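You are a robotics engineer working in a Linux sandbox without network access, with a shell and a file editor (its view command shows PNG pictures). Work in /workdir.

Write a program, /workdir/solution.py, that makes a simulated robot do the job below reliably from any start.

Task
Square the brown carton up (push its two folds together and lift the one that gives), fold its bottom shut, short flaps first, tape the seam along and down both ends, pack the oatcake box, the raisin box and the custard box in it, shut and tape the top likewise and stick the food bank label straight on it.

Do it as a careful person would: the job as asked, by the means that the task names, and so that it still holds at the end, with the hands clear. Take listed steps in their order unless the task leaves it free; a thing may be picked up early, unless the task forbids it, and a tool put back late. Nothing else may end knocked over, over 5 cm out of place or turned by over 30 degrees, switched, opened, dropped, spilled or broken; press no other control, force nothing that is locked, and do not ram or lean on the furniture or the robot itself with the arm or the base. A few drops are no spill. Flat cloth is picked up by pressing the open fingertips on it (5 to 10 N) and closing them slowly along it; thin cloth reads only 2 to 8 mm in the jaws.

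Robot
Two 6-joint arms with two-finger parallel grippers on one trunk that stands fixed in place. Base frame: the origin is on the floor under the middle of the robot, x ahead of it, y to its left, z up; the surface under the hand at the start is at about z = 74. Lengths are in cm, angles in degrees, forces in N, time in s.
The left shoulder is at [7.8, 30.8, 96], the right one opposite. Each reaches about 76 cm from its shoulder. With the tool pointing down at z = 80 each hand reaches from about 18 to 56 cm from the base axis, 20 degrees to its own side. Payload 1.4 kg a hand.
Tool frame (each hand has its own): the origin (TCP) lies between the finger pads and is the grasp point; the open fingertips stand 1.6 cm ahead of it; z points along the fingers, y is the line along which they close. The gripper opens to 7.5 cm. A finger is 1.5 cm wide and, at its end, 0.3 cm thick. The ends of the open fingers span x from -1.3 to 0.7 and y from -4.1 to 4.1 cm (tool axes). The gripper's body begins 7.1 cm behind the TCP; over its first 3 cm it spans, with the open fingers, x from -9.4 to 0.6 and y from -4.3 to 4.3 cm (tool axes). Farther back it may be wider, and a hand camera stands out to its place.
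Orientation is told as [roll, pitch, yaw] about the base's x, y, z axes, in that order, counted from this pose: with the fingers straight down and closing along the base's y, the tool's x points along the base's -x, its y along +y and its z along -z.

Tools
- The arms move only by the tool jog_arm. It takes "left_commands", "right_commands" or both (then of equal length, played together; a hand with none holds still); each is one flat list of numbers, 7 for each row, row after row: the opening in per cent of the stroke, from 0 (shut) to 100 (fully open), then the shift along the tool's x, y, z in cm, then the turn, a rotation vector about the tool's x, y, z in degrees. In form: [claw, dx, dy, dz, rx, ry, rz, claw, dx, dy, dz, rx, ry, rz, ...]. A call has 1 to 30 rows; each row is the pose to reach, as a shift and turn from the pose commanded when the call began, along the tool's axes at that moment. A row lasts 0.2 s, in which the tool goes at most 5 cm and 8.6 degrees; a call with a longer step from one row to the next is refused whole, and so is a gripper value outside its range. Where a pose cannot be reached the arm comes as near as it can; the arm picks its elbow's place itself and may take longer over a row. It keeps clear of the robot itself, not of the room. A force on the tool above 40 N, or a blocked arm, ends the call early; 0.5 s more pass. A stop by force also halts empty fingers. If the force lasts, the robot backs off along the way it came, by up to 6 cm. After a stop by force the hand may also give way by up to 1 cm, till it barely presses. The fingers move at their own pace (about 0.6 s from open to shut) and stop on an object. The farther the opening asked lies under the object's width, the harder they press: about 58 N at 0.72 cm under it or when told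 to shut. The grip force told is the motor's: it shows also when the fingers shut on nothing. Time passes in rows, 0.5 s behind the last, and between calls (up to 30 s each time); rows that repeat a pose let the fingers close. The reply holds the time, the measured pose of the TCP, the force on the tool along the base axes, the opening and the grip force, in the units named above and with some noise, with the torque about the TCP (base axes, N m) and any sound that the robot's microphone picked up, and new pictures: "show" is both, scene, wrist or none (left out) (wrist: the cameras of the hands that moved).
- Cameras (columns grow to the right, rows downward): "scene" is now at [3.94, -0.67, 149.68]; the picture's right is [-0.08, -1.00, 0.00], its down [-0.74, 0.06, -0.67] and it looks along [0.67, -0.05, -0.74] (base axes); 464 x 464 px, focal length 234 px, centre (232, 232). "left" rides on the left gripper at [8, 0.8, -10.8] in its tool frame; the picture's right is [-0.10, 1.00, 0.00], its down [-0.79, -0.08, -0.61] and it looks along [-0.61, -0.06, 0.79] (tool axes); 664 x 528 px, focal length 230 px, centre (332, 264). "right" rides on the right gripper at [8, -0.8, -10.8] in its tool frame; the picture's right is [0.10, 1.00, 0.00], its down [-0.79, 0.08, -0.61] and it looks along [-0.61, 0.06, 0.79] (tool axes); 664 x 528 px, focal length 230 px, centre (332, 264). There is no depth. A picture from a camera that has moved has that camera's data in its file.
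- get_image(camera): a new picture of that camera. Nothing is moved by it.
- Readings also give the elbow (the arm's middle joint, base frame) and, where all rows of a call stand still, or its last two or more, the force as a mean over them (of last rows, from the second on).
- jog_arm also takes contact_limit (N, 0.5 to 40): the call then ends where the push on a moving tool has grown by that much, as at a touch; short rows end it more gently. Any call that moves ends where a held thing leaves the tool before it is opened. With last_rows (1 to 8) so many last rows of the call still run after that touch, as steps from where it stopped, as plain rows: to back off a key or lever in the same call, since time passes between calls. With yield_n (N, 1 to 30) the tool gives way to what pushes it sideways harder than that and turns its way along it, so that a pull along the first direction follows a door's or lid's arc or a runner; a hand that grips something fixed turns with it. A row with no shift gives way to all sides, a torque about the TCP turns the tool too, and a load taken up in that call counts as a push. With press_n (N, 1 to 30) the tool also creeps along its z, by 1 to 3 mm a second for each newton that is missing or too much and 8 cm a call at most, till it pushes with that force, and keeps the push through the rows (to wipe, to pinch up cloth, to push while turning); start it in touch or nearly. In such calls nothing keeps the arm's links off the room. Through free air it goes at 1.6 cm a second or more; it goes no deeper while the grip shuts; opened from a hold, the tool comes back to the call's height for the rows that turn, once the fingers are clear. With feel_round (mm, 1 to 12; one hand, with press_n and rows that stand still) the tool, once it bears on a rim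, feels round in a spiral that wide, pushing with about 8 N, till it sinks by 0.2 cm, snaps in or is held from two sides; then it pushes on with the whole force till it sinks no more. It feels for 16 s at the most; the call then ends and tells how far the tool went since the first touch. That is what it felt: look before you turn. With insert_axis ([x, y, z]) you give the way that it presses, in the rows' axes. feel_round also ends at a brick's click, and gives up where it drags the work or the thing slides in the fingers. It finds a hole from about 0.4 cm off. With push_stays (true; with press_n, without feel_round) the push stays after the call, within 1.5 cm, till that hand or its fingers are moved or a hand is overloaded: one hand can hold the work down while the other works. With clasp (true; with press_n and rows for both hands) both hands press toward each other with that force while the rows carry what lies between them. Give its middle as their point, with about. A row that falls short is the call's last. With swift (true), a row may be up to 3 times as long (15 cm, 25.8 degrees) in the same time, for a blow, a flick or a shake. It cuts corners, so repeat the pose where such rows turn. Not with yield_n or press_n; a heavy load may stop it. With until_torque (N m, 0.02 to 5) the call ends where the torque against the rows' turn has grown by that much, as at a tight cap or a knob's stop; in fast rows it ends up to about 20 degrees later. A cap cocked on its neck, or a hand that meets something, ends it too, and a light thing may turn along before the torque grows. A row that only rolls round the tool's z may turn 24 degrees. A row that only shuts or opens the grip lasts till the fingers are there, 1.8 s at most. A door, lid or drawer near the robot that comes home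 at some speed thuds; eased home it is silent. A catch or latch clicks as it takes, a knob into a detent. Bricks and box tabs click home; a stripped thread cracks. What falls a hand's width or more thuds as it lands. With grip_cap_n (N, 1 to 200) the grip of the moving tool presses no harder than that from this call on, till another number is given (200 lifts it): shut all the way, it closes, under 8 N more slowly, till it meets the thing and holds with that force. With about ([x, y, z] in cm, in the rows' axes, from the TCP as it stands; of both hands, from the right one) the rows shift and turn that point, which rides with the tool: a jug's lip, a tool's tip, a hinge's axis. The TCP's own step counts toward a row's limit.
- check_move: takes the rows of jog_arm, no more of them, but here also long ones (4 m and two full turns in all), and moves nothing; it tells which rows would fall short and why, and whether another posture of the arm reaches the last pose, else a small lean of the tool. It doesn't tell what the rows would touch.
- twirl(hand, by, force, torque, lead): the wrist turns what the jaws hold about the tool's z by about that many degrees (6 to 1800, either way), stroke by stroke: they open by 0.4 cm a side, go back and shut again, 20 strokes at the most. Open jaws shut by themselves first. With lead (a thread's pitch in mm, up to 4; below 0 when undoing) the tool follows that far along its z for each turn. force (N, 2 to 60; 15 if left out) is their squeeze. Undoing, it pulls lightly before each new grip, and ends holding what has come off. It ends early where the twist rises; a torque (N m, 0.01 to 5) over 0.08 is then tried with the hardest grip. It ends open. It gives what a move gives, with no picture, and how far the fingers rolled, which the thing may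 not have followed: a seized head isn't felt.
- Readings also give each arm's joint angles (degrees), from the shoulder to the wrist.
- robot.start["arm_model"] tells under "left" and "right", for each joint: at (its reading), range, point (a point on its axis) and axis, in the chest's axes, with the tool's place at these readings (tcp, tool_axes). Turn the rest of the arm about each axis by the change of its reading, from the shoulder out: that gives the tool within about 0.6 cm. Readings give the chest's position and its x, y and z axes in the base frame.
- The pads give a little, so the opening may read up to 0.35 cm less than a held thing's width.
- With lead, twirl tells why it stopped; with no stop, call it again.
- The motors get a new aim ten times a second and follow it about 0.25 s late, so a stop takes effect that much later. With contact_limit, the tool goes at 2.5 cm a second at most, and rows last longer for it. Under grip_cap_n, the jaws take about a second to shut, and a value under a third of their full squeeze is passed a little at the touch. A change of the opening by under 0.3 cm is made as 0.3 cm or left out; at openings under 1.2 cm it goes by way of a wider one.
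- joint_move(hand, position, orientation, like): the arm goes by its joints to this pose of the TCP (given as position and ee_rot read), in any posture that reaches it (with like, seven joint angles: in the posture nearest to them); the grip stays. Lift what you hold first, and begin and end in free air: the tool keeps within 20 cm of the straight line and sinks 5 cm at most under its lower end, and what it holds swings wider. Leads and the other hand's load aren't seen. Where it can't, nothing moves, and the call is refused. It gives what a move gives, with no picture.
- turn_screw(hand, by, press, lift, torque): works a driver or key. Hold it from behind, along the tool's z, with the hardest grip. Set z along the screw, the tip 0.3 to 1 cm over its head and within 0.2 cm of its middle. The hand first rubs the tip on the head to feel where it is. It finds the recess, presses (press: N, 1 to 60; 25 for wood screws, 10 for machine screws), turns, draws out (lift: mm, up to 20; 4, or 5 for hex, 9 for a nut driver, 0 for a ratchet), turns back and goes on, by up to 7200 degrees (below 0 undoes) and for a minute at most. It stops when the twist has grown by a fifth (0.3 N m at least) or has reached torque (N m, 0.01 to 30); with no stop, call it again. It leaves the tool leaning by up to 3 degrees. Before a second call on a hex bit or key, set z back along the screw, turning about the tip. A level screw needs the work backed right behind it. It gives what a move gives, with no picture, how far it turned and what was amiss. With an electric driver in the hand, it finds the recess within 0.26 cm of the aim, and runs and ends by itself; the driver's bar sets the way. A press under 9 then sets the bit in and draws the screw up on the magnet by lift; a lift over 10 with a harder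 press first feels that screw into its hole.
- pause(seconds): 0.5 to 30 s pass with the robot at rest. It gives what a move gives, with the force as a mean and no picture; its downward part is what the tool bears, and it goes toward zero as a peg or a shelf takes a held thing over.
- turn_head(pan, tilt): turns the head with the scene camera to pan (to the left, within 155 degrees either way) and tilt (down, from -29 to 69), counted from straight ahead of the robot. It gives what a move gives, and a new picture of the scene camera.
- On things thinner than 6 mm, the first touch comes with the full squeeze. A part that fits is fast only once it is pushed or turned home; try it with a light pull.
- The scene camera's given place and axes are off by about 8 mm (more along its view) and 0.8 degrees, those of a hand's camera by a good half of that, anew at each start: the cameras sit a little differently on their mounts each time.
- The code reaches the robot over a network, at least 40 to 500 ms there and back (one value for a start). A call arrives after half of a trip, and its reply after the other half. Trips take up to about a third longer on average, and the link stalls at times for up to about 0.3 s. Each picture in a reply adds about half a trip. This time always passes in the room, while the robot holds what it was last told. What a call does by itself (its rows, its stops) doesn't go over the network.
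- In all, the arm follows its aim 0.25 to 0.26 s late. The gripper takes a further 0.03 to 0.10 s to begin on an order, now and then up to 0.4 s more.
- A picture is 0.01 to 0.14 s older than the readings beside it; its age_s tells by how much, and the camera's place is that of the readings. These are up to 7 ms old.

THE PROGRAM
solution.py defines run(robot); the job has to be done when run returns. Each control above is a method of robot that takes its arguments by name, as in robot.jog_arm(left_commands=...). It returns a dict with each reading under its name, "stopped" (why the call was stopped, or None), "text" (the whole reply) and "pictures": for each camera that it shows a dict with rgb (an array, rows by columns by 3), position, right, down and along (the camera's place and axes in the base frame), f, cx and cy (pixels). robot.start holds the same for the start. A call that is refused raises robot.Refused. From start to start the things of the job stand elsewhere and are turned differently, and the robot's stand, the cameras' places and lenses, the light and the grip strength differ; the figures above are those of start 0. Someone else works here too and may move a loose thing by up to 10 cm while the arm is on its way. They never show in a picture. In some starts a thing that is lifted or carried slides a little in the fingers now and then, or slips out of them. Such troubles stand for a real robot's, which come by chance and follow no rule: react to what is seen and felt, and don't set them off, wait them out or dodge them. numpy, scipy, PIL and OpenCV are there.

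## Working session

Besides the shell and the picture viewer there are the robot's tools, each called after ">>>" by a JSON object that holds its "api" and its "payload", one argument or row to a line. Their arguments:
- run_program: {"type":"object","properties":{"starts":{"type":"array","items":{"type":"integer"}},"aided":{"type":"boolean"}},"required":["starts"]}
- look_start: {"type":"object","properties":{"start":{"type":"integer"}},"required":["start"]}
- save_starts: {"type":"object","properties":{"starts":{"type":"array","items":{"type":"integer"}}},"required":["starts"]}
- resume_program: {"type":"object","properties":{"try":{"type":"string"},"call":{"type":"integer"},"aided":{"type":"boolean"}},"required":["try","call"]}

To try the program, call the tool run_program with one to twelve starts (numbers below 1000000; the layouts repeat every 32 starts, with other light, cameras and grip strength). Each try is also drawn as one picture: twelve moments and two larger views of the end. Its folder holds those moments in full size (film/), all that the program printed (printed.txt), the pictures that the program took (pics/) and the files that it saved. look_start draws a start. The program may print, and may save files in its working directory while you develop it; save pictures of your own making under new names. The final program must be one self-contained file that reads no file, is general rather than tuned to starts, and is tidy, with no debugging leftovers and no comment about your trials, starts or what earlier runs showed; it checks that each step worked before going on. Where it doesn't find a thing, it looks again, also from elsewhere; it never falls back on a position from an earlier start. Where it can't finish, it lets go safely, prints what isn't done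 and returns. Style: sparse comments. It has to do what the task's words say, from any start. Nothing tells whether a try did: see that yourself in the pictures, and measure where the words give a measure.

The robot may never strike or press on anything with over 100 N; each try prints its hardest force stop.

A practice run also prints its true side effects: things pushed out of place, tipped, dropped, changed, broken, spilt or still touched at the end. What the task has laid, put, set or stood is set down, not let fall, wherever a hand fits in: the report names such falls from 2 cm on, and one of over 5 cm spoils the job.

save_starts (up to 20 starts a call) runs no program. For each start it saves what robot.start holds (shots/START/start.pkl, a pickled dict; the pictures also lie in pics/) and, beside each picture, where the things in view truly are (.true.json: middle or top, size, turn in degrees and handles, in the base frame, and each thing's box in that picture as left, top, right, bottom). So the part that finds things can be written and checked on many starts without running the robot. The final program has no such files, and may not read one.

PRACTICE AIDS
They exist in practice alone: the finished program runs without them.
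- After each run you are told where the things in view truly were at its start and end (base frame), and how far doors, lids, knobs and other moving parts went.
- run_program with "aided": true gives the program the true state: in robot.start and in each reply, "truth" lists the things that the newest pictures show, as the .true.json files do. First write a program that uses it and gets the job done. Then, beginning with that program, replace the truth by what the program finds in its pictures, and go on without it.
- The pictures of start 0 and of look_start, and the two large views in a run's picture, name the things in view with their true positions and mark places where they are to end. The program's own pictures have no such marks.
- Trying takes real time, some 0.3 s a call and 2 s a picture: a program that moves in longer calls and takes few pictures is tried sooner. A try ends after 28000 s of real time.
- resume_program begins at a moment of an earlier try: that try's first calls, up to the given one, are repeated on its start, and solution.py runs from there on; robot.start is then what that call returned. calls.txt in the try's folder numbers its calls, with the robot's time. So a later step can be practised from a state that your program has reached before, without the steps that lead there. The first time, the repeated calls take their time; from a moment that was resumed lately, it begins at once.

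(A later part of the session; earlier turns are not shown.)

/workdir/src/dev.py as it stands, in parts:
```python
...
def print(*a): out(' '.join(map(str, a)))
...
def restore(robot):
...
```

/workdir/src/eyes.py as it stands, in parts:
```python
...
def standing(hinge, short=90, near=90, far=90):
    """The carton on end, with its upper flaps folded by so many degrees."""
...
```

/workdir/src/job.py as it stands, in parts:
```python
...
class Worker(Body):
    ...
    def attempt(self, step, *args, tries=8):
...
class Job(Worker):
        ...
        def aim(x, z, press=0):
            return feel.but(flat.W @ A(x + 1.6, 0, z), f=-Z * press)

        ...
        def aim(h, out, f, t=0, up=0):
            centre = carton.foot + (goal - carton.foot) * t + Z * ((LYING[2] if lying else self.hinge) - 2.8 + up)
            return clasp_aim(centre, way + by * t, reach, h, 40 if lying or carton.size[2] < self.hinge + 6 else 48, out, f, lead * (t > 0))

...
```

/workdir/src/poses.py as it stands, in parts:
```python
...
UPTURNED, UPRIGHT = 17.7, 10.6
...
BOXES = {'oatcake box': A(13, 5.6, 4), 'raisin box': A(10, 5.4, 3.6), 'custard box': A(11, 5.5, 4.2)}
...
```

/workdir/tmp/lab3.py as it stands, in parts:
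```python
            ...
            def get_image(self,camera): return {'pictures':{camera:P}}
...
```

View /workdir/runs/169_start3101/film.png

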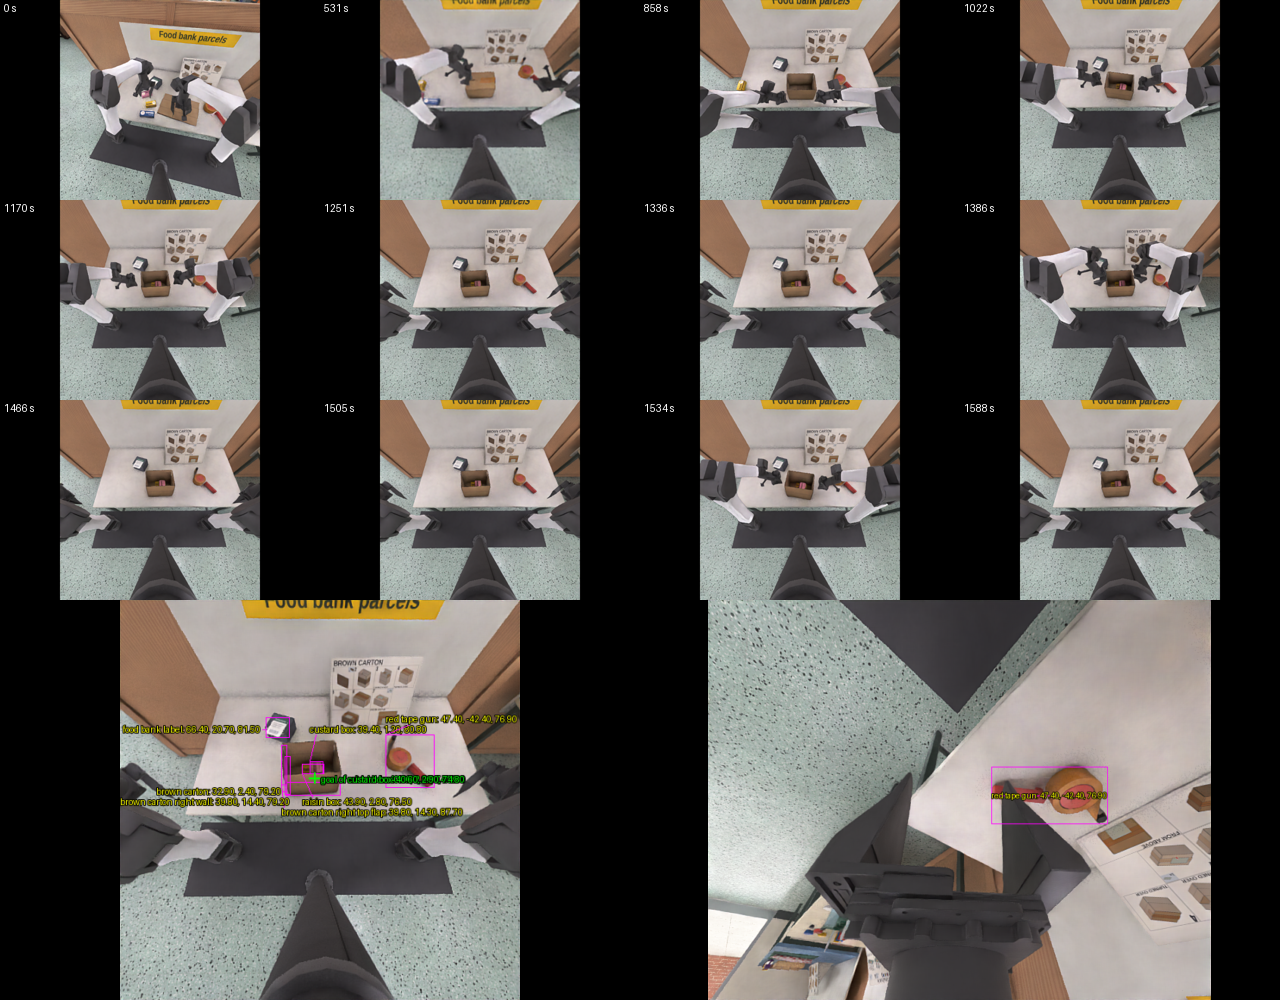

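```bash
cd /workdir && cat src/dev.py mk.py; cat src/x3.py src/x4.py src/x1.py; grep -n "def flap_axes" -A32 src/poses.py; awk '$2>1080 && $2<1260' runs/169_start3101/calls.txt | tr '\n' ';'
```

```text
import pickle, base64, sys, time
np.set_printoptions(precision=1, suppress=True, linewidth=200)
DRY = False; MOUNT27 = {'left': A(-0.16, 0.27, -0.78, 0, 0, 0), 'right': A(-0.44, -0.14, 0.09, 0, 0, 0)}; WHITE27 = {'left': A(175.4, 164.3, 152.7), 'right': A(200.3, 181.6, 166.)}
KNOWN = ('t:', 'left_', 'right_', 'chest', 'head', 'left joints', 'right joints', 'stops so far')
PTS = {'brown carton': (0, -7.7, 0), 'brown carton left wall': (11.2, 0, 0), 'brown carton right wall': (-11.2, 0, 0), 'brown carton back wall': (0, 7.7, 0)}
def flapstr(T): return ' '.join(''.join(w[0] for w in n.split()[2:]) + f"={t['now']:.0f}" for n, t in sorted(T.items()) if 'now' in t and abs(t['now']) > 1.5 and abs(t['now'] - 90) > 0.7 and n.split()[2:] not in (['back', 'wall'], ['right', 'wall']))
FULL = open('full.txt', 'w'); _print = print
def out(s, loud=True):
    s = s.replace('  ', ' ').replace('[ ', '['); FULL.write(s + '\n'); FULL.flush()
    if loud: _print(s)
def print(*a): out(' '.join(map(str, a)))
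def note(b, tag, *more):
    T = {t['name']: t for t in b.last.get('truth', [])}
    if tag == 'survey': more = [f"{k[:3]}{v.foot[:2]}{v.yaw:.0f}" for k, v in b.things.items() if k != 'carton']
    if tag == 'carton': c = b.things['carton']; more = [c.foot[:2], round(c.yaw, 1), f"h{c.size[2]:.1f} a{c.angle:.0f} fit{c.fit:.2f}"]
    if tag in ('roller', 'roll', 'lined') and 'handles' in T.get('red tape gun', ()):
        g = T['red tape gun']; h = A(*g['handles'][0]); d = A(*g['centre']) - h
        ex = unit(rotv(X * 10.5) @ d); r = h + 23.4 * ex - 3.4 * np.cross(-X, ex)
        W = [A(*t['centre']) for n, t in T.items() if n in ('brown carton left wall', 'brown carton right wall')]
        F = [A(*t['centre']) for n, t in T.items() if n.split()[2:] in ([s, 'bottom' if b.hinge > 15 else 'top', 'flap'] for s in ('front', 'back'))]
        more = (*more, 'true', r - Z * (TABLE + b.hinge), g['tilt'], g['yaw'], f'a{np.degrees(np.arctan2(ex[1], -ex[2])):.1f}', 'F', b.right.force, np.mean(F, 0)[:2] if len(F) == 2 else '')
    s = f"[{tag} t{b.last['t']:.0f}] " + ' '.join(f"{m[:3]}{T[m]['centre']} y{T[m]['yaw']:.0f} t{T[m]['tilt']}" if isinstance(m, str) and m in T else f'{m:.2f}' if isinstance(m, float) else str(m) for m in more)
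    for h, a in b.arm.items():
        if norm(a.aim.p - REST[h].p) > 1: s += f" {h[0].upper()}e{a.point(a.aim.at) - a.aim.p}"
    out(s + ' ' + flapstr(T), tag in LOUD)
LOUD = ()
_take = Body.take
def take(s, reply):
    for l in reply['text'].split('\n'):
        if l and not l.startswith(KNOWN): out(f"   ! t{reply['t']:.0f} " + l[:200], 'heard' not in l or 'thud' in l)
    _take(s, reply)
    if 'trace' in LOUD: out(f"   . t{reply['t']:.1f} " + ' '.join(f"{h[0]} aim{a.aim.p} e{a.point(a.aim.at) - a.aim.p} dq{ik(h, a.p, a.R)[0] - a.q} cmd{ik(h, *a.sent)[0] - a.q} F{a.force}" for h, a in s.arm.items() if norm(a.aim.p - REST[h].p) > 1), False)
    return reply
Body.take = take
_standing = standing
def standing(*a): f = _standing(*a); f.key = a; return f
def plain(v):
    if isinstance(v, Form): return {'__form': getattr(v, 'key', None) or next(k for k in ('FLAT_FORM', 'TUBE_FORM', 'LYING_FORM', 'LIMP_FORM') if globals()[k] is v)}
    if isinstance(v, dict): return {k: plain(x) for k, x in v.items()}
    if isinstance(v, (list, tuple)): return type(v)(plain(x) for x in v)
    if type(v).__name__ in globals() and hasattr(v, '__dict__'): return {'__class': type(v).__name__, **plain({k: x for k, x in vars(v).items() if k not in ('sight', 'robot', 'last', 'left', 'right') and not k.startswith('_')})}
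    return v
def build(v):
        if '__form' in v: k = v['__form']; return globals()[k] if isinstance(k, str) else standing(*(k + k[-1:] if len(k) == 3 else k))
        d = {k: build(x) for k, x in v.items() if k != '__class'}
        if '__class' in v:
            o = object.__new__(globals()[v['__class']]); o.__dict__.update(d); return o
        return d
    if isinstance(v, (list, tuple)): return type(v)(build(x) for x in v)
    return v
def checkpoint(b, tag):
    if not DRY: pickle.dump((b.last['t'], plain(b), {k: v for k, v in b.last.items() if k != 'pictures'}), open(f'ck_{tag}.pkl', 'wb'))
def restore(robot):
    b = object.__new__(Job); b.robot = robot
    vars(b).update(vars(build(pickle.loads(base64.b64decode(RESUME))[1])))
    b.left, b.right = b.arm['left'], b.arm['right']
    if not isinstance(b.mount, dict): b.mount = {'scene': b.mount, **MOUNT27}; b.white = WHITE27
    for a in b.arm.values(): vars(a).setdefault('loose', False)
    vars(b).setdefault('holder', None); vars(b).setdefault('missed', []); vars(b).setdefault('fallen', False); vars(b).setdefault('limp', STAGE in TAGS[:5])
    if STAGE == 'upend': b.form = LIMP_FORM
    b.take(b.robot.start); b.look(); return b
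import sys,glob,os,pickle,base64,subprocess
# mk.py [RUN@tag] [until=tag] [loud=a,b] [files...]
os.chdir('/workdir'); extra="RESUME = None\n"; opt=dict(until='',loud='',tries='2'); files=[]
for a in sys.argv[1:]:
    if '@' in a:
        run,tag=a.split('@'); d=[r for r in sorted(glob.glob('runs/*')) if os.path.basename(r).startswith(run)][0]
        raw=open(f'{d}/ck_{tag}.pkl','rb').read(); t=pickle.loads(raw)[0]
        calls=[l.split() for l in open(d+'/calls.txt') if l[0].isdigit()]
        n=min(calls,key=lambda c:abs(float(c[1])-t)); print('resume',os.path.basename(d),'call',n,t)
        extra=f"RESUME = {base64.b64encode(raw).decode()!r}\nSTAGE = {tag!r}\n"
    elif '=' in a: k,v=a.split('='); opt[k]=v
    else: files.append(a)
open('solution.py','w').write(''.join(open(f'src/{f}.py').read() for f in ['kin','bot','poses','eyes','dev','job','main']+files)+extra+f"TRIES = {opt['tries']}\nUNTIL = {opt['until']!r}\nLOUD = {tuple(opt['loud'].split(','))!r}\n")
subprocess.run(['python3','-m','py_compile','solution.py']); subprocess.run(['date'])
import re
src=open('solution.py').read()
print('undefined:',{n for n in re.findall(r'self\.(\w+)',src) if not re.search(rf'def {n}\b|self\.{n}\b[^=\n(]*= ',src)})
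def run(robot):
    b = restore(robot); b.packed = list(BOXES); b.hinge = UPRIGHT; b.form = standing(UPRIGHT); b.limp = False
    for n in BOXES: del b.things[n]
    for a in b.arm.values(): a.grip = 0
    carton = b.position()
    label = b.sight.stuck_label(carton, Block(carton.at(z=UPRIGHT + 0.2), carton.yaw, LABEL))
    note(b, 'done', 'food bank label', carton.yaw, label and label.foot - carton.foot, label and label.yaw)
    b.travel(rub_aim(label, 'left', 0, -3.8, 4), eased('right', Aim(carton.at(-13, -9, UPRIGHT + 3), carton.W @ lean(40, 55), TCP, grip=100)))
    for y, x in product((-3.8, 0, 3.8), (-2.2, 2.2)):
        for way in (((1.5,),), ((0,), (0, 6)), ((0,), (1.5,))):
            b.go([rub_aim(label, 'left', x, y, *more) for more in way], step=1.5)
            robot.get_image(camera='right'); note(b, 'done', x, y, way[-1], 'food bank label', b.left.force)
    b.go(b.left.aim.but(Z * 4)); robot.get_image(camera='right'); robot.turn_head(pan=150, tilt=-20)
def run(robot):
    b = Job(robot); b.begin()
    b.travel(right=Aim((60, -32, 92), lean(0, 75), TCP, grip=100)); robot.get_image(camera='right')
    b.go(right=Aim((66, -40, 86), lean(0, 80), TCP, grip=100)); robot.get_image(camera='right')
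    robot.turn_head(pan=150, tilt=-20)

WRONG = []
def run(robot):
    b = restore(robot)
    for k in range(2):
        b.fallen = True; WRONG.append(1)
        b.attempt(b.ready_gun, tries=4)
127:def flap_axes(carton, hand, long, angle):
128-    """A folding flap's outward normal, and the way from its crease to its edge."""
129-    out = carton.W @ (-X if long else Y) * SIDE[hand]
130-    return np.array([out * cos(angle) + Z * sin(angle), Z * cos(angle) - out * sin(angle)])
131-
132-
133-def flap_aim(carton, hinge, hand, long, angle, out=0, push=0, down=0):
134-    s, axes = SIDE[hand], flap_axes(carton, hand, long, angle)
135-    if long:
136-        way = np.interp(carton.foot[0] + carton.yaw * 0.3 + hinge * 0.4, [47, 53], [91, 73])
137-        out += (s < 0) * 2.3 * cos(way) * max(1 - angle / 45, 0)
138-        p = carton.at(-s * WIDE, 2 * s - 1 - (hinge == UPRIGHT), hinge) + A(0.5 + out, np.interp(angle, [30, 90], [6, 5.75 + s / 4])) @ axes
139-        tilt = np.interp(carton.foot[0], [36, 39], [54, 60]) if hinge == UPTURNED else np.interp(angle, [30, 58, 90], [54, 50, 34])
140-        R, at = lean(0, tilt) if s > 0 else lean(way, 57), TIP
141-    else:
142-        p = carton.at(0, s * LONG, hinge - 0.4) + A(0.3 + out, 5.9) @ axes
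143-        R, at = lean(-s * 90, np.interp(angle, [0, 45, 90, 135, 152], [18, 22, 30, 28, 18])), TIP - X * np.interp(angle, [20, 60], [0.7, 0])
144-    return Aim(p, carton.W @ R, at, -push * axes[0] - Z * down, 100 * (s > 0 or not long))
145-
146-
147-def hold_aim(carton, hinge, z, f=0, brace=0):
148-    return Aim(carton.at(0, 8.3, hinge + z), carton.W @ lean(-90, 34), f=carton.W @ A(0, -brace, -f), grip=100)
149-
150-
151-def swivel_aim(gun, turn, up=0, grip=None):
152-    return eased('right', Aim(gun.at(2, 0, 2.9 + up), gun.W @ lean(turn, 0), TCP, grip=grip))
153-
154-
155-def fallen_aim(gun, turn):
156-    """The jaws from above, over the roll of a gun on its edge or the handle of one on its side."""
157-    return eased('right', Aim(gun.hub + Z * 3.8 if gun.lie[0] == 90 else gun.at(2.2, 0, 2.3), gun.W @ lean(turn, 0), TCP, grip=100))
158-
159-
555 1084.6 s jog_arm;556 1085.0 s get_image;557 1086.4 s jog_arm;558 1087.5 s jog_arm;559 1088.5 s jog_arm;560 1089.7 s jog_arm;561 1091.5 s jog_arm;562 1094.9 s jog_arm;563 1097.5 s jog_arm;564 1102.2 s jog_arm;565 1102.5 s get_image;566 1107.7 s jog_arm;567 1108.1 s get_image;568 1109.5 s jog_arm;569 1110.6 s jog_arm;570 1111.6 s jog_arm;571 1113.4 s jog_arm;572 1117.0 s jog_arm;573 1119.9 s jog_arm;574 1124.8 s jog_arm;575 1125.1 s get_image;576 1130.5 s jog_arm;577 1130.8 s get_image;578 1132.0 s jog_arm;579 1133.0 s jog_arm;580 1134.1 s jog_arm;581 1135.1 s jog_arm;582 1136.4 s jog_arm;583 1137.6 s jog_arm;584 1138.7 s jog_arm;585 1139.7 s jog_arm;586 1140.8 s jog_arm;587 1141.8 s jog_arm;588 1143.0 s jog_arm;589 1144.0 s jog_arm;590 1145.0 s jog_arm;591 1146.1 s jog_arm;592 1147.2 s jog_arm;593 1148.4 s jog_arm;594 1149.5 s jog_arm;595 1150.5 s jog_arm;596 1151.6 s jog_arm;597 1152.5 s jog_arm;598 1155.4 s jog_arm;599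 1158.2 s jog_arm;600 1163.3 s jog_arm;601 1163.6 s get_image;602 1164.3 s get_image;603 1169.7 s jog_arm;604 1170.1 s get_image;605 1171.5 s jog_arm;606 1172.7 s jog_arm;607 1173.7 s jog_arm;608 1174.8 s jog_arm;609 1176.6 s jog_arm;610 1179.8 s jog_arm;611 1182.7 s jog_arm;612 1187.4 s jog_arm;613 1187.7 s get_image;614 1192.8 s jog_arm;615 1193.1 s get_image;616 1194.6 s jog_arm;617 1195.6 s jog_arm;618 1196.6 s jog_arm;619 1197.7 s jog_arm;620 1199.5 s jog_arm;621 1203.0 s jog_arm;622 1205.9 s jog_arm;623 1210.6 s jog_arm;624 1210.9 s get_image;625 1216.4 s jog_arm;626 1216.7 s get_image;627 1217.9 s jog_arm;628 1218.9 s jog_arm;629 1220.0 s jog_arm;630 1221.0 s jog_arm;631 1222.3 s jog_arm;632 1223.5 s jog_arm;633 1224.5 s jog_arm;634 1225.5 s jog_arm;635 1226.5 s jog_arm;636 1227.5 s jog_arm;637 1228.9 s jog_arm;638 1229.9 s jog_arm;639 1230.9 s jog_arm;640 1232.0 s jog_arm;641 1233.0 s jog_arm;642 1234.3 s jog_arm;643 1235.4 s jog_arm;644 1236.6 s jog_arm;645 1237.7 s jog_arm;646 1238.7 s jog_arm;647 1241.7 s jog_arm;648 1244.5 s jog_arm;649 1249.7 s jog_arm;650 1250.0 s get_image;651 1250.7 s get_image;652 1256.1 s jog_arm;653 1256.5 s get_image;654 1257.9 s jog_arm;655 1259.0 s jog_arm;
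```

```bash
cd /workdir && awk '$2>860 && $2<1086' runs/169_start3101/calls.txt | sed 's/ s / /; s/jog_arm/j/; s/get_image/IMG/' | tr '\n' ';'; ls runs/169_start3101/pics/*.png | awk -F/ '{print $4}' | awk -F_ '$1>440 && $1<660' | tr '\n' ' '; ls runs | grep -E "start(29|61|2077|1053)$"; grep -h "crs" runs/167_start2077/full.txt | cut -c1-150 | tail -40
```

```text
429 860.1 j;430 861.1 j;431 862.1 j;432 864.3 j;433 866.2 j;434 871.2 j;435 871.6 IMG;436 874.8 j;437 876.0 j;438 876.3 IMG;439 877.5 j;440 879.0 j;441 882.6 j;442 884.0 j;443 889.9 j;444 890.9 j;445 891.9 j;446 892.3 IMG;447 895.2 j;448 897.0 j;449 898.6 j;450 899.9 j;451 901.1 j;452 902.3 j;453 904.0 j;454 908.7 j;455 909.7 j;456 910.0 IMG;457 914.9 j;458 915.2 IMG;459 918.2 j;460 919.3 j;461 919.6 IMG;462 920.9 j;463 921.9 j;464 923.4 j;465 926.8 j;466 928.3 j;467 934.8 j;468 935.8 j;469 937.0 j;470 938.0 j;471 938.3 IMG;472 940.4 j;473 942.0 j;474 943.7 j;475 945.1 j;476 946.8 j;477 950.2 j;478 951.3 j;479 951.6 IMG;480 956.5 j;481 956.8 IMG;482 957.5 IMG;483 963.1 j;484 963.4 IMG;485 964.6 j;486 965.8 j;487 966.8 j;488 967.8 j;489 969.1 j;490 970.4 j;491 971.6 j;492 972.6 j;493 973.6 j;494 974.6 j;495 975.7 j;496 976.9 j;497 977.9 j;498 979.0 j;499 980.0 j;500 981.1 j;501 984.0 j;502 986.8 j;503 992.0 j;504 992.3 IMG;505 993.0 IMG;506 998.3 j;507 998.6 IMG;508 1000.0 j;509 1001.1 j;510 1002.1 j;511 1003.1 j;512 1005.0 j;513 1008.4 j;514 1011.1 j;515 1015.9 j;516 1016.2 IMG;517 1021.3 j;518 1021.6 IMG;519 1023.0 j;520 1024.1 j;521 1025.1 j;522 1026.4 j;523 1028.3 j;524 1031.7 j;525 1034.6 j;526 1039.4 j;527 1039.7 IMG;528 1045.2 j;529 1045.5 IMG;530 1046.7 j;531 1047.8 j;532 1048.8 j;533 1049.8 j;534 1051.1 j;535 1052.5 j;536 1053.6 j;537 1054.5 j;538 1055.6 j;539 1056.6 j;540 1057.9 j;541 1058.9 j;542 1059.9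 j;543 1061.0 j;544 1062.0 j;545 1063.4 j;546 1064.4 j;547 1065.5 j;548 1066.5 j;549 1067.5 j;550 1070.3 j;551 1073.2 j;552 1078.2 j;553 1078.5 IMG;554 1079.3 IMG;555 1084.6 j;556 1085.0 IMG;448_scene.png 458_left.png 460_scene.png 462_scene.png 470_scene.png 473_left.png 481_scene.png 491_left.png 493_scene.png 496_left.png 506_scene.png 514_left.png 516_scene.png 517_scene.png 519_scene.png 539_scene.png 540_scene.png 542_scene.png 551_scene.png 553_scene.png 562_scene.png 564_scene.png 588_scene.png 589_scene.png 591_scene.png 600_scene.png 602_scene.png 610_scene.png 612_scene.png 636_scene.png 637_scene.png 639_scene.png 648_scene.png 650_scene.png 659_scene.png 101_start29
104_start29
108_start29
119_start29
127_start29
144_start61
158_start1053
159_start1053
163_start1053
167_start2077
[crs t200] 14 -0.62 4 0 [0. 0.] bro[31.5, 0.5, 86.7] y-88 t90 Le[0. -0.8 0.1] Re[0.4 0.7 0.4] lbf=13 lw=88 rbf=13
[crs t201] 24 0.21 2.50 0 [0.3 0.9] bro[31.5, 0.5, 86.6] y-88 t90 Le[-0.  0.  0.3] Re[0.3 -0.  0.6] lbf=15 lw=88 rbf=16
[crs t202] 34 0.49 2.40 0 [0.6 1.6] bro[31.4, 0.4, 86.6] y-88 t90 Le[-0.1 0.8 -0.1] Re[0.1 -0.5 -0.1] lbf=19 lw=88 rbf=23
[crs t203] 34 0.34 3.40 0 [-0. 1.] bro[31.4, 0.4, 86.6] y-88 t90 Le[-0.2 0.6 -0.1] Re[0. -0.5 -0.2] lbf=22 lw=88 rbf=24
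[crs t204] 46 0.75 3.90 0 [-0.5 0.4] bro[31.5, 0.4, 86.6] y-88 t90 Le[-0.2 0.8 -0. ] Re[-0.4 -1.7 -0.3] lbf=34 lw=88 rbf=26
[crs t205] 46 0.25 5.90 0 [-1.4 -0.8] bro[31.5, 0.5, 86.6] y-88 t90 Le[-0.2 0.2 -0.4] Re[-0.3 -1.4 -0.5] lbf=42 lw=88 rbf=31
[crs t206] 46 0.11 7.00 0 [-1.4 -1.4] bro[31.5, 0.5, 86.6] y-88 t90 Le[-0.2 0. -0.5] Re[-0.3 -1.3 -0.5] lbf=44 lw=88 rbf=31
[crs t207] 46 0.12 7.00 0 [-1.4 -1.4] bro[31.5, 0.5, 86.6] y-88 t90 Le[-0.2 0. -0.5] Re[-0.3 -1.3 -0.5] lbf=44 lw=88 rbf=31
[crs t208] 46 0.12 7.00 0 [-1.4 -1.4] bro[31.5, 0.5, 86.6] y-88 t90 Le[-0.2 0. -0.5] Re[-0.3 -1.3 -0.5] lbf=45 lw=88 rbf=31
[crs t209] 60 -0.09 7.00 0 [-1.4 -1.4] bro[31.6, 0.6, 86.6] y-88 t90 Le[-0.2 0.3 -0.8] Re[-0.2 -1.4 -0.4] lbf=62 lw=88 rbf=56
[crs t210] 60 -0.24 7.00 0 [-1. -1.] bro[31.6, 0.6, 86.6] y-88 t90 Le[-0.2 0.3 -0.8] Re[-0.2 -1.2 -0.6] lbf=62 lw=88 rbf=61
[crs t211] 75 0.01 7.00 0 [-1. -1.] bro[31.7, 0.6, 86.6] y-88 t90 Le[-0.1 0.6 -0.5] Re[-0.1 -1.6 -0.1] btf=2 lbf=79 lw=88 rbf=77
[crs t212] 75 -0.10 7.00 0 [-0.5 -0.5] bro[31.7, 0.6, 86.6] y-88 t90 Le[-0.1 0.6 -0.6] Re[-0.1 -1.6 -0.2] btf=2 lbf=81 lw=88 rbf=78
[crs t213] 92 -0.48 7.00 0 [-0.5 -0.5] bro[31.7, 0.6, 86.6] y-88 t90 Le[0.  0.6 -0.8] Re[0.1 -0.7 -0.1] btf=2 lbf=108 lw=88 rbf=111
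[crs t214] 110 -0.12 4 0 [0. 0.] bro[31.7, 0.6, 86.6] y-88 t90 Le[0.2 0.4 0.1] Re[0.3 -0.2 -0.1] btf=2 lbf=118 lw=88 rbf=127
[crs t215] 130 -0.52 3.80 0 [0.3 0. ] bro[31.7, 0.6, 86.6] y-88 t90 Le[-0.3 0.2 -0.5] Re[-0.3 -0.3 -0.5] btf=2 lbf=143 lw=88 rbf=150
[crs t216] 147 0.02 2.80 0 [0.2 0. ] bro[31.7, 0.5, 86.6] y-88 t90 Le[-0.4 -0.1 -0.1] Re[-0.5 0.1 -0. ] btf=2 lbf=157 lw=88 rbf=161
[crs t218] 159 1.08 2.90 0 [0.1 0. ] bro[31.7, 0.5, 86.6] y-88 t90 Le[-0.4 -1.  0.5] Re[-0.6 1.  0.5] btf=2 lbf=157 lw=88 rbf=162
[crs t218] 159 0.96 4.80 0 [0.2 0.1] bro[31.7, 0.5, 86.6] y-88 t90 Le[-0.4 -0.9 0.5] Re[-0.6 0.8 0.4] btf=2 lbf=157 lw=88 rbf=162
[crs t219] 159 0.86 6.60 0 [0.4 0.2] bro[31.7, 0.5, 86.6] y-88 t90 Le[-0.4 -0.8 0.4] Re[-0.6 0.7 0.3] btf=2 lbf=158 lw=88 rbf=163
[crs t937] 14 -0.67 4 0 [0. 0.] bro[31.1, -0.7, 79.2] y90 t90 Le[0. -0.5 -0.1] Re[0.2 0.9 0.2] ltf=12 lw=89 rtf=14
[crs t938] 24 0.09 2.70 0 [0.1 0.6] bro[31.1, -0.7, 79.2] y90 t90 Le[0.1 0.2 -0.1] Re[0.1 0.2 0.4] ltf=14 lw=89 rtf=17
[crs t939] 34 0.44 2.70 0 [-0.1 1.2] bro[31.1, -0.7, 79.2] y90 t90 Le[-0.1 1. -0.2] Re[0. 0. 0.3] ltf=21 lw=89 rtf=20
[crs t940] 34 0.18 4.00 0 [-0.8 1.3] bro[31.1, -0.7, 79.2] y90 t90 Le[0.3 0.6 -0.2] Re[-0.1 0. -0.1] ltf=22 lw=89 rtf=24
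[crs t941] 46 0.48 4.60 0 [-1.2 1. ] bro[31.1, -0.7, 79.2] y90 t90 Le[0.2 0.8 -0.1] Re[-0.5 -1.3 -0.5] ltf=24 lw=89 rtf=37
[crs t942] 46 0.22 5.80 0 [-1.4 -0.3] bro[31.1, -0.7, 79.2] y90 t90 Le[0.2 0.4 -0.4] Re[-0.5 -1.2 -0.6] ltf=25 lw=89 rtf=41
[crs t943] 46 0.04 6.70 0 [-1.4 -1.4] bro[31.1, -0.7, 79.2] y90 t90 Le[0.3 0.2 -0.5] Re[-0.3 -1. -0.5] ltf=28 lw=89 rtf=44
[crs t944] 60 0.14 7.00 0 [-1.4 -1.4] bro[31.1, -0.7, 79.2] y90 t90 Le[0.2 0.5 -0.6] Re[-0.2 -1.3 -0.2] ltf=44 lw=89 rtf=57
[crs t945] 60 -0.04 7.00 0 [-1. -1.] bro[31.1, -0.7, 79.2] y90 t90 Le[0.2 0.4 -0.7] Re[-0.3 -1.2 -0.3] ltf=47 lw=89 rtf=59
[crs t946] 75 -0.12 7.00 0 [-1. -1.] bro[31.1, -0.7, 79.2] y90 t90 Le[0.2 0.6 -0.5] Re[-0.3 -1.1 -0.2] ltf=72 lw=89 rtf=75
[crs t947] 92 -0.10 7.00 0 [-0.5 -0.5] bro[31.1, -0.7, 79.2] y90 t90 Le[0.2 0.9 -0.6] Re[-0.2 -1.4 0.5] ltf=96 lw=89 rtf=101
[crs t948] 110 -0.58 4 0 [0.] bro[31.1, -0.7, 79.2] y90 t90 Le[0.1 0.8 -0.3] Re[-0.1 -0.5 0.1] ltf=96 lw=89 rtf=121
[crs t949] 130 -0.29 2.90 0 [0.3] bro[31.1, -0.7, 79.2] y90 t90 Le[-0.1 0.2 -0.2] Re[-0.1 -0.5 0.2] ltf=96 lw=89 rtf=139
[crs t950] 147 0.34 2.40 0 [0.3] bro[31.1, -0.7, 79.2] y90 t90 Le[-0.3 -0.3 0.2] Re[-0.1 -0.5 0.1] ltf=96 lw=89 rtf=152
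[crs t952] 159 0.83 3.00 0 [0.3] bro[31.1, -0.7, 79.2] y90 t90 Le[-0.3 -0.7 0.5] Re[-0.1 -0.5 0.1] ltf=96 lw=89 rtf=158
[crs t952] 159 0.71 4.50 0 [0.6] bro[31.1, -0.7, 79.2] y90 t90 Le[-0.3 -0.6 0.4] Re[-0.1 -0.6 0.1] ltf=96 lw=89 rtf=158
[crs t953] 159 0.66 5.80 0 [0.9] bro[31.1, -0.7, 79.2] y90 t90 Le[-0.3 -0.5 0.4] Re[-0.1 -0.6 0.1] ltf=96 lw=89 rtf=159
```

```bash
cd /workdir && python3 mk.py until=begin
```

```text
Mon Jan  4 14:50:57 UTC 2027
undefined: set()
```

>>> {"api": "run_program", "payload": {
  "starts": [3101],
  "aided": true
}}

```text
start 3101: the program ran to its end; ended at 10 s after 6 calls; force stops 0; side effects: none; picture: runs/170_start3101/film.png
truly, at the start (base frame, cm): brown carton middle [44.9, -2.4, 74.2], turned -99.0 degrees; oatcake box middle [30.9, 18.7, 76.0], turned 97.0 degrees; brown carton inside top [40.5, -1.6, 81.8], turned -99.0 degrees; raisin box middle [41.6, 17.9, 75.8], turned -70.0 degrees; custard box middle [52.7, 25.6, 76.1], turned 123.0 degrees; food bank label middle [66.4, 20.7, 81.5], turned -111.0 degrees; brown carton back bottom flap middle [33.7, -15.7, 75.1], turned to 0.0 degrees (shut 90.0, open 0.0); brown carton front bottom flap middle [36.2, -0.9, 74.2], turned to 0.0 degrees (shut 90.0, open 0.0); brown carton left bottom flap middle [37.1, 2.5, 74.8], turned to 0.0 degrees (shut 90.0, open 0.0); brown carton back wall middle [42.5, -17.2, 75.1], turned to 178.0 degrees (shut 90.0, open 0.0); brown carton left wall middle [45.5, 1.1, 74.8], turned to 2.0 degrees (shut 90.0, open 0.0); brown carton left top flap middle [53.9, -0.3, 74.8], turned to 0.0 degrees (shut 90.0, open 0.0); brown carton back top flap middle [51.2, -18.6, 75.1], turned to 0.0 degrees (shut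 90.0, open 0.0); brown carton front top flap middle [53.7, -3.8, 74.2], turned to 0.0 degrees (shut 90.0, open 0.0); label feeder middle [68.8, 19.7, 77.7], turned -111.0 degrees; red tape gun middle [45.9, -41.5, 76.9], turned 28.0 degrees
truly, at the end (base frame, cm): brown carton middle [44.9, -2.4, 74.2], turned -99.0 degrees; oatcake box middle [30.9, 18.7, 76.0], turned 97.0 degrees; brown carton inside top [40.5, -1.6, 81.8], turned -99.0 degrees; raisin box middle [41.6, 17.9, 75.8], turned -70.0 degrees; custard box middle [52.7, 25.6, 76.1], turned 123.0 degrees; food bank label middle [66.4, 20.7, 81.5], turned -111.0 degrees; red tape gun middle [45.9, -41.5, 76.9], turned 28.0 degrees; brown carton right bottom flap middle [33.5, -19.2, 74.4], turned to -0.0 degrees (shut 90.0, open 0.0); brown carton back bottom flap middle [33.7, -15.7, 75.1], turned to 0.0 degrees (shut 90.0, open 0.0); brown carton right wall middle [41.9, -20.6, 74.4], turned to 2.0 degrees (shut 90.0, open 0.0)
truly, parts that move: brown carton back bottom flap turns from 90 (shut) to 0 (open) degrees: 0 at the start, 0 to 0 on the way, 0 at the end; brown carton front bottom flap turns from 90 (shut) to 0 (open) degrees: 0 at the start, 0 to 0 on the way, 0 at the end; brown carton left bottom flap turns from 90 (shut) to 0 (open) degrees: 0 at the start, 0 to 0 on the way, 0 at the end; brown carton back wall turns from 90 (shut) to 0 (open) degrees: 178 at the start, 178 to 178 on the way, 178 at the end; brown carton left wall turns from 90 (shut) to 0 (open) degrees: 2 at the start, 2 to 2 on the way, 2 at the end; brown carton left top flap turns from 90 (shut) to 0 (open) degrees: 0 at the start, 0 to 0 on the way, 0 at the end; brown carton back top flap turns from 90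 (shut) to 0 (open) degrees: 0 at the start, 0 to 0 on the way, 0 at the end; brown carton front top flap turns from 90 (shut) to 0 (open) degrees: 0 at the start, 0 to 0 on the way, 0 at the end
END begin 4.9
```

```bash
cd /workdir && cat > src/x6.py <<'E'
def run(robot):
    b = restore(robot); b.packed = list(BOXES); b.hinge = UPRIGHT; b.form = standing(UPRIGHT, 0, 0, 0); b.limp = False
    for n in BOXES: del b.things[n]
    for a in b.arm.values(): a.grip = min(100, a.width / 0.075); a.aim.grip = a.grip
    try: b.attempt(b.fold_short, tries=TRIES)
    except Trouble as e: print('TROUBLE', e)
    robot.get_image(camera='scene'); robot.turn_head(pan=150, tilt=-20)
E
python3 mk.py 170_start3101@begin tries=2 loud=crs,carton,unmoved x6
```

```text
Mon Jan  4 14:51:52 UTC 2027
resume 170_start3101 call ['2', '4.9', 's', 'turn_head'] 4.9
undefined: set()
```

>>> {"api": "resume_program", "payload": {
  "try": "169_start3101",
  "call": 480,
  "aided": true
}}

```text
start 3101: the program ran to its end; ended at 1036 s after 57 calls; force stops 1, the hardest at 40 N; side effects: none; picture: runs/171_start3101/film.png
truly, at the start (base frame, cm): brown carton middle [44.9, -2.4, 74.2], turned -99.0 degrees; oatcake box middle [30.9, 18.7, 76.0], turned 97.0 degrees; brown carton inside top [40.5, -1.6, 81.8], turned -99.0 degrees; raisin box middle [41.6, 17.9, 75.8], turned -70.0 degrees; custard box middle [52.7, 25.6, 76.1], turned 123.0 degrees; food bank label middle [66.4, 20.7, 81.5], turned -111.0 degrees; brown carton back bottom flap middle [33.7, -15.7, 75.1], turned to 0.0 degrees (shut 90.0, open 0.0); brown carton front bottom flap middle [36.2, -0.9, 74.2], turned to 0.0 degrees (shut 90.0, open 0.0); brown carton left bottom flap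 middle [37.1, 2.5, 74.8], turned to 0.0 degrees (shut 90.0, open 0.0); brown carton back wall middle [42.5, -17.2, 75.1], turned to 178.0 degrees (shut 90.0, open 0.0); brown carton left wall middle [45.5, 1.1, 74.8], turned to 2.0 degrees (shut 90.0, open 0.0); brown carton left top flap middle [53.9, -0.3, 74.8], turned to 0.0 degrees (shut 90.0, open 0.0); brown carton back top flap middle [51.2, -18.6, 75.1], turned to 0.0 degrees (shut 90.0, open 0.0); brown carton front top flap middle [53.7, -3.8, 74.2], turned to 0.0 degrees (shut 90.0, open 0.0); label feeder middle [68.8, 19.7, 77.7], turned -111.0 degrees; red tape gun middle [45.9, -41.5, 76.9], turned 28.0 degrees
truly, at the end (base frame, cm): brown carton middle [31.7, 2.5, 79.2], turned 97.0 degrees; oatcake box middle [35.1, 1.5, 76.7], turned -81.0 degrees; brown carton inside top [39.3, 3.5, 74.8], turned 97.0 degrees; raisin box middle [42.6, 3.2, 76.5], turned -85.0 degrees; custard box middle [38.1, 1.3, 80.8], turned -174.0 degrees; food bank label middle [66.4, 20.7, 81.5], turned -111.0 degrees; brown carton left top flap middle [40.7, -7.2, 87.7], turned to 1.5 degrees (shut 90.0, open 0.0); brown carton right top flap middle [37.8, 14.8, 87.7], turned to 1.3 degrees (shut 90.0, open 0.0); brown carton back top flap middle [46.8, 5.1, 88.1], turned to 0.8 degrees (shut 90.0, open 0.0); brown carton front top flap middle [31.9, 2.6, 88.1], turned to 3.9 degrees (shut 90.0, open 0.0); brown carton left wall middle [40.7, -7.3, 79.2], turned to 87.5 degrees (shut 90.0, open 0.0); brown carton right wall middle [37.8, 14.9, 79.2], turned to 87.5 degrees (shut 90.0, open 0.0); brown carton back wall middle [46.8, 5.1, 79.2], turned to 92.5 degrees (shut 90.0, open 0.0); brown carton left bottom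 flap middle [40.0, -3.5, 74.6], turned to 89.9 degrees (shut 90.0, open 0.0); brown carton right bottom flap middle [38.5, 11.2, 74.6], turned to 89.9 degrees (shut 90.0, open 0.0); brown carton back bottom flap middle [43.0, 4.6, 74.2], turned to 90.2 degrees (shut 90.0, open 0.0)
truly, parts that move: brown carton back bottom flap turns from 90 (shut) to 0 (open) degrees: 0 at the start, -9.9 to 90.6 on the way, 90.2 at the end; brown carton front bottom flap turns from 90 (shut) to 0 (open) degrees: 0 at the start, -2.4 to 90.5 on the way, 90.2 at the end; brown carton left bottom flap turns from 90 (shut) to 0 (open) degrees: 0 at the start, 0 to 157.6 on the way, 89.9 at the end; brown carton back wall turns from 90 (shut) to 0 (open) degrees: 178 at the start, 45 to 178 on the way, 92.5 at the end; brown carton left wall turns from 90 (shut) to 0 (open) degrees: 2 at the start, 2 to 135 on the way, 87.5 at the end; brown carton left top flap turns from 90 (shut) to 0 (open) degrees: 0 at the start, 0 to 2.4 on the way, 1.5 at the end; brown carton back top flap turns from 90 (shut) to 0 (open) degrees: 0 at the start, -8.3 to 6.5 on the way, 0.8 at the end; brown carton front top flap turns from 90 (shut) to 0 (open) degrees: 0 at the start, -0.8 to 16.5 on the way, 3.9 at the end
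 79.2] y96 t90 Le[-0.  2.6 0.8] Re[0.3 -2.2 1. ] ftf=4 ltf=2 lw=87 rtf=2
[crs t984] 34 2.51 7.00 0 [-1.7 1.3] bro[32.6, -2.7, 79.2] y96 t90 Le[-0.  2.6 0.8] Re[0.3 -2.2 1. ] ftf=4 ltf=2 lw=88 rtf=2
[crs t985] 34 2.51 7.00 0 [-1.7 0.8] bro[32.6, -2.7, 79.2] y96 t90 Le[-0.  2.6 0.8] Re[0.3 -2.2 1. ] ftf=4 ltf=2 lw=88 rtf=2
fold_short: a flap does not follow the finger
[carton t997] [39.6 0.3] 6.40 h18.1 a6 fit0.98 
[carton t997] [39.6 0.3] 6.70 h18.1 a7 fit0.98 
[unmoved t1004] carton [0. 0.] -0.70 0.98 Le[0.1 0.4 -0.3] Re[-0.2 -0.1 0.1] ftf=4 lw=88
[crs t1011] 14 0.52 4 0 [0. 0.] bro[32.4, -0.8, 79.2] y95 t90 Le[0.2 0.8 0.3] Re[0. -0.1 0.3] ftf=4 ltf=2 lw=88 rtf=2
[crs t1012] 14 0.50 5.10 0 [0.2 0.3] bro[32.4, -0.8, 79.2] y95 t90 Le[0.2 0.8 0.3] Re[0. -0.1 0.4] ftf=4 ltf=2 lw=88 rtf=2
[crs t1013] 14 0.44 6.10 0 [0.4 0.7] bro[32.4, -0.8, 79.2] y95 t90 Le[0.2 0.7 0.3] Re[0. -0.  0.3] ftf=4 ltf=2 lw=88 rtf=2
[crs t1014] 14 0.41 7.00 0 [0.6 1. ] bro[32.4, -0.8, 79.2] y95 t90 Le[0.2 0.7 0.3] Re[0. 0. 0.3] ftf=4 ltf=2 lw=88 rtf=2
[crs t1015] 14 0.41 7.00 0 [0.9 1.4] bro[32.4, -0.8, 79.2] y95 t90 Le[0.2 0.7 0.3] Re[0.1 0. 0.3] ftf=4 ltf=2 lw=88 rtf=2
[crs t1016] 24 1.41 7.00 0 [1.2 1.7] bro[32.4, -0.8, 79.2] y95 t90 Le[0.1 1.7 0.5] Re[0.1 -1.  0.5] ftf=4 ltf=2 lw=88 rtf=2
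[crs t1017] 24 1.41 7.00 0 [1. 1.7] bro[32.4, -0.8, 79.2] y95 t90 Le[0.1 1.7 0.5] Re[0.1 -1.  0.5] ftf=4 ltf=2 lw=88 rtf=2
[crs t1018] 24 1.41 7.00 0 [0.9 1.6] bro[32.4, -0.8, 79.2] y95 t90 Le[0.1 1.7 0.5] Re[0.1 -1.  0.5] ftf=4 ltf=2 lw=88 rtf=2
[crs t1019] 24 1.41 7.00 0 [0.8 1.6] bro[32.4, -0.8, 79.2] y95 t90 Le[0.1 1.7 0.5] Re[0.1 -0.9 0.5] ftf=4 ltf=2 lw=88 rtf=2
[crs t1020] 24 1.41 7.00 0 [0.6 1.5] bro[32.4, -0.8, 79.2] y95 t90 Le[0.1 1.7 0.5] Re[0.1 -0.9 0.5] ftf=4 ltf=2 lw=88 rtf=2
[crs t1022] 34 2.39 7.00 0 [0.5 1.4] bro[32.4, -0.8, 79.2] y95 t90 Le[-0.1 2.7 0.9] Re[0.2 -1.9 0.8] ftf=4 ltf=2 lw=88 rtf=2
[crs t1022] 34 2.41 7.00 0 [-0.2 0.7] bro[32.4, -0.8, 79.2] y95 t90 Le[-0.1 2.7 0.9] Re[0.2 -2.  0.8] ftf=4 ltf=2 lw=88 rtf=2
[crs t1024] 34 2.43 7.00 0 [-0.9 -0.1] bro[32.4, -0.8, 79.2] y95 t90 Le[-0.  2.7 0.9] Re[0.2 -2.  0.9] ftf=4 ltf=2 lw=88 rtf=2
[crs t1025] 34 2.45 7.00 0 [-1.6 -0.8] bro[32.4, -0.8, 79.2] y95 t90 Le[-0.1 2.7 0.9] Re[0.2 -2.  0.9] ftf=4 ltf=2 lw=88 rtf=2
[crs t1026] 34 2.46 7.00 0 [-1.7 -1.6] bro[32.4, -0.8, 79.2] y95 t90 Le[-0.1 2.7 0.9] Re[0.2 -2.  0.9] ftf=4 ltf=2 lw=88 rtf=2
fold_short: a flap does not follow the finger
TROUBLE a flap does not follow the finger
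```

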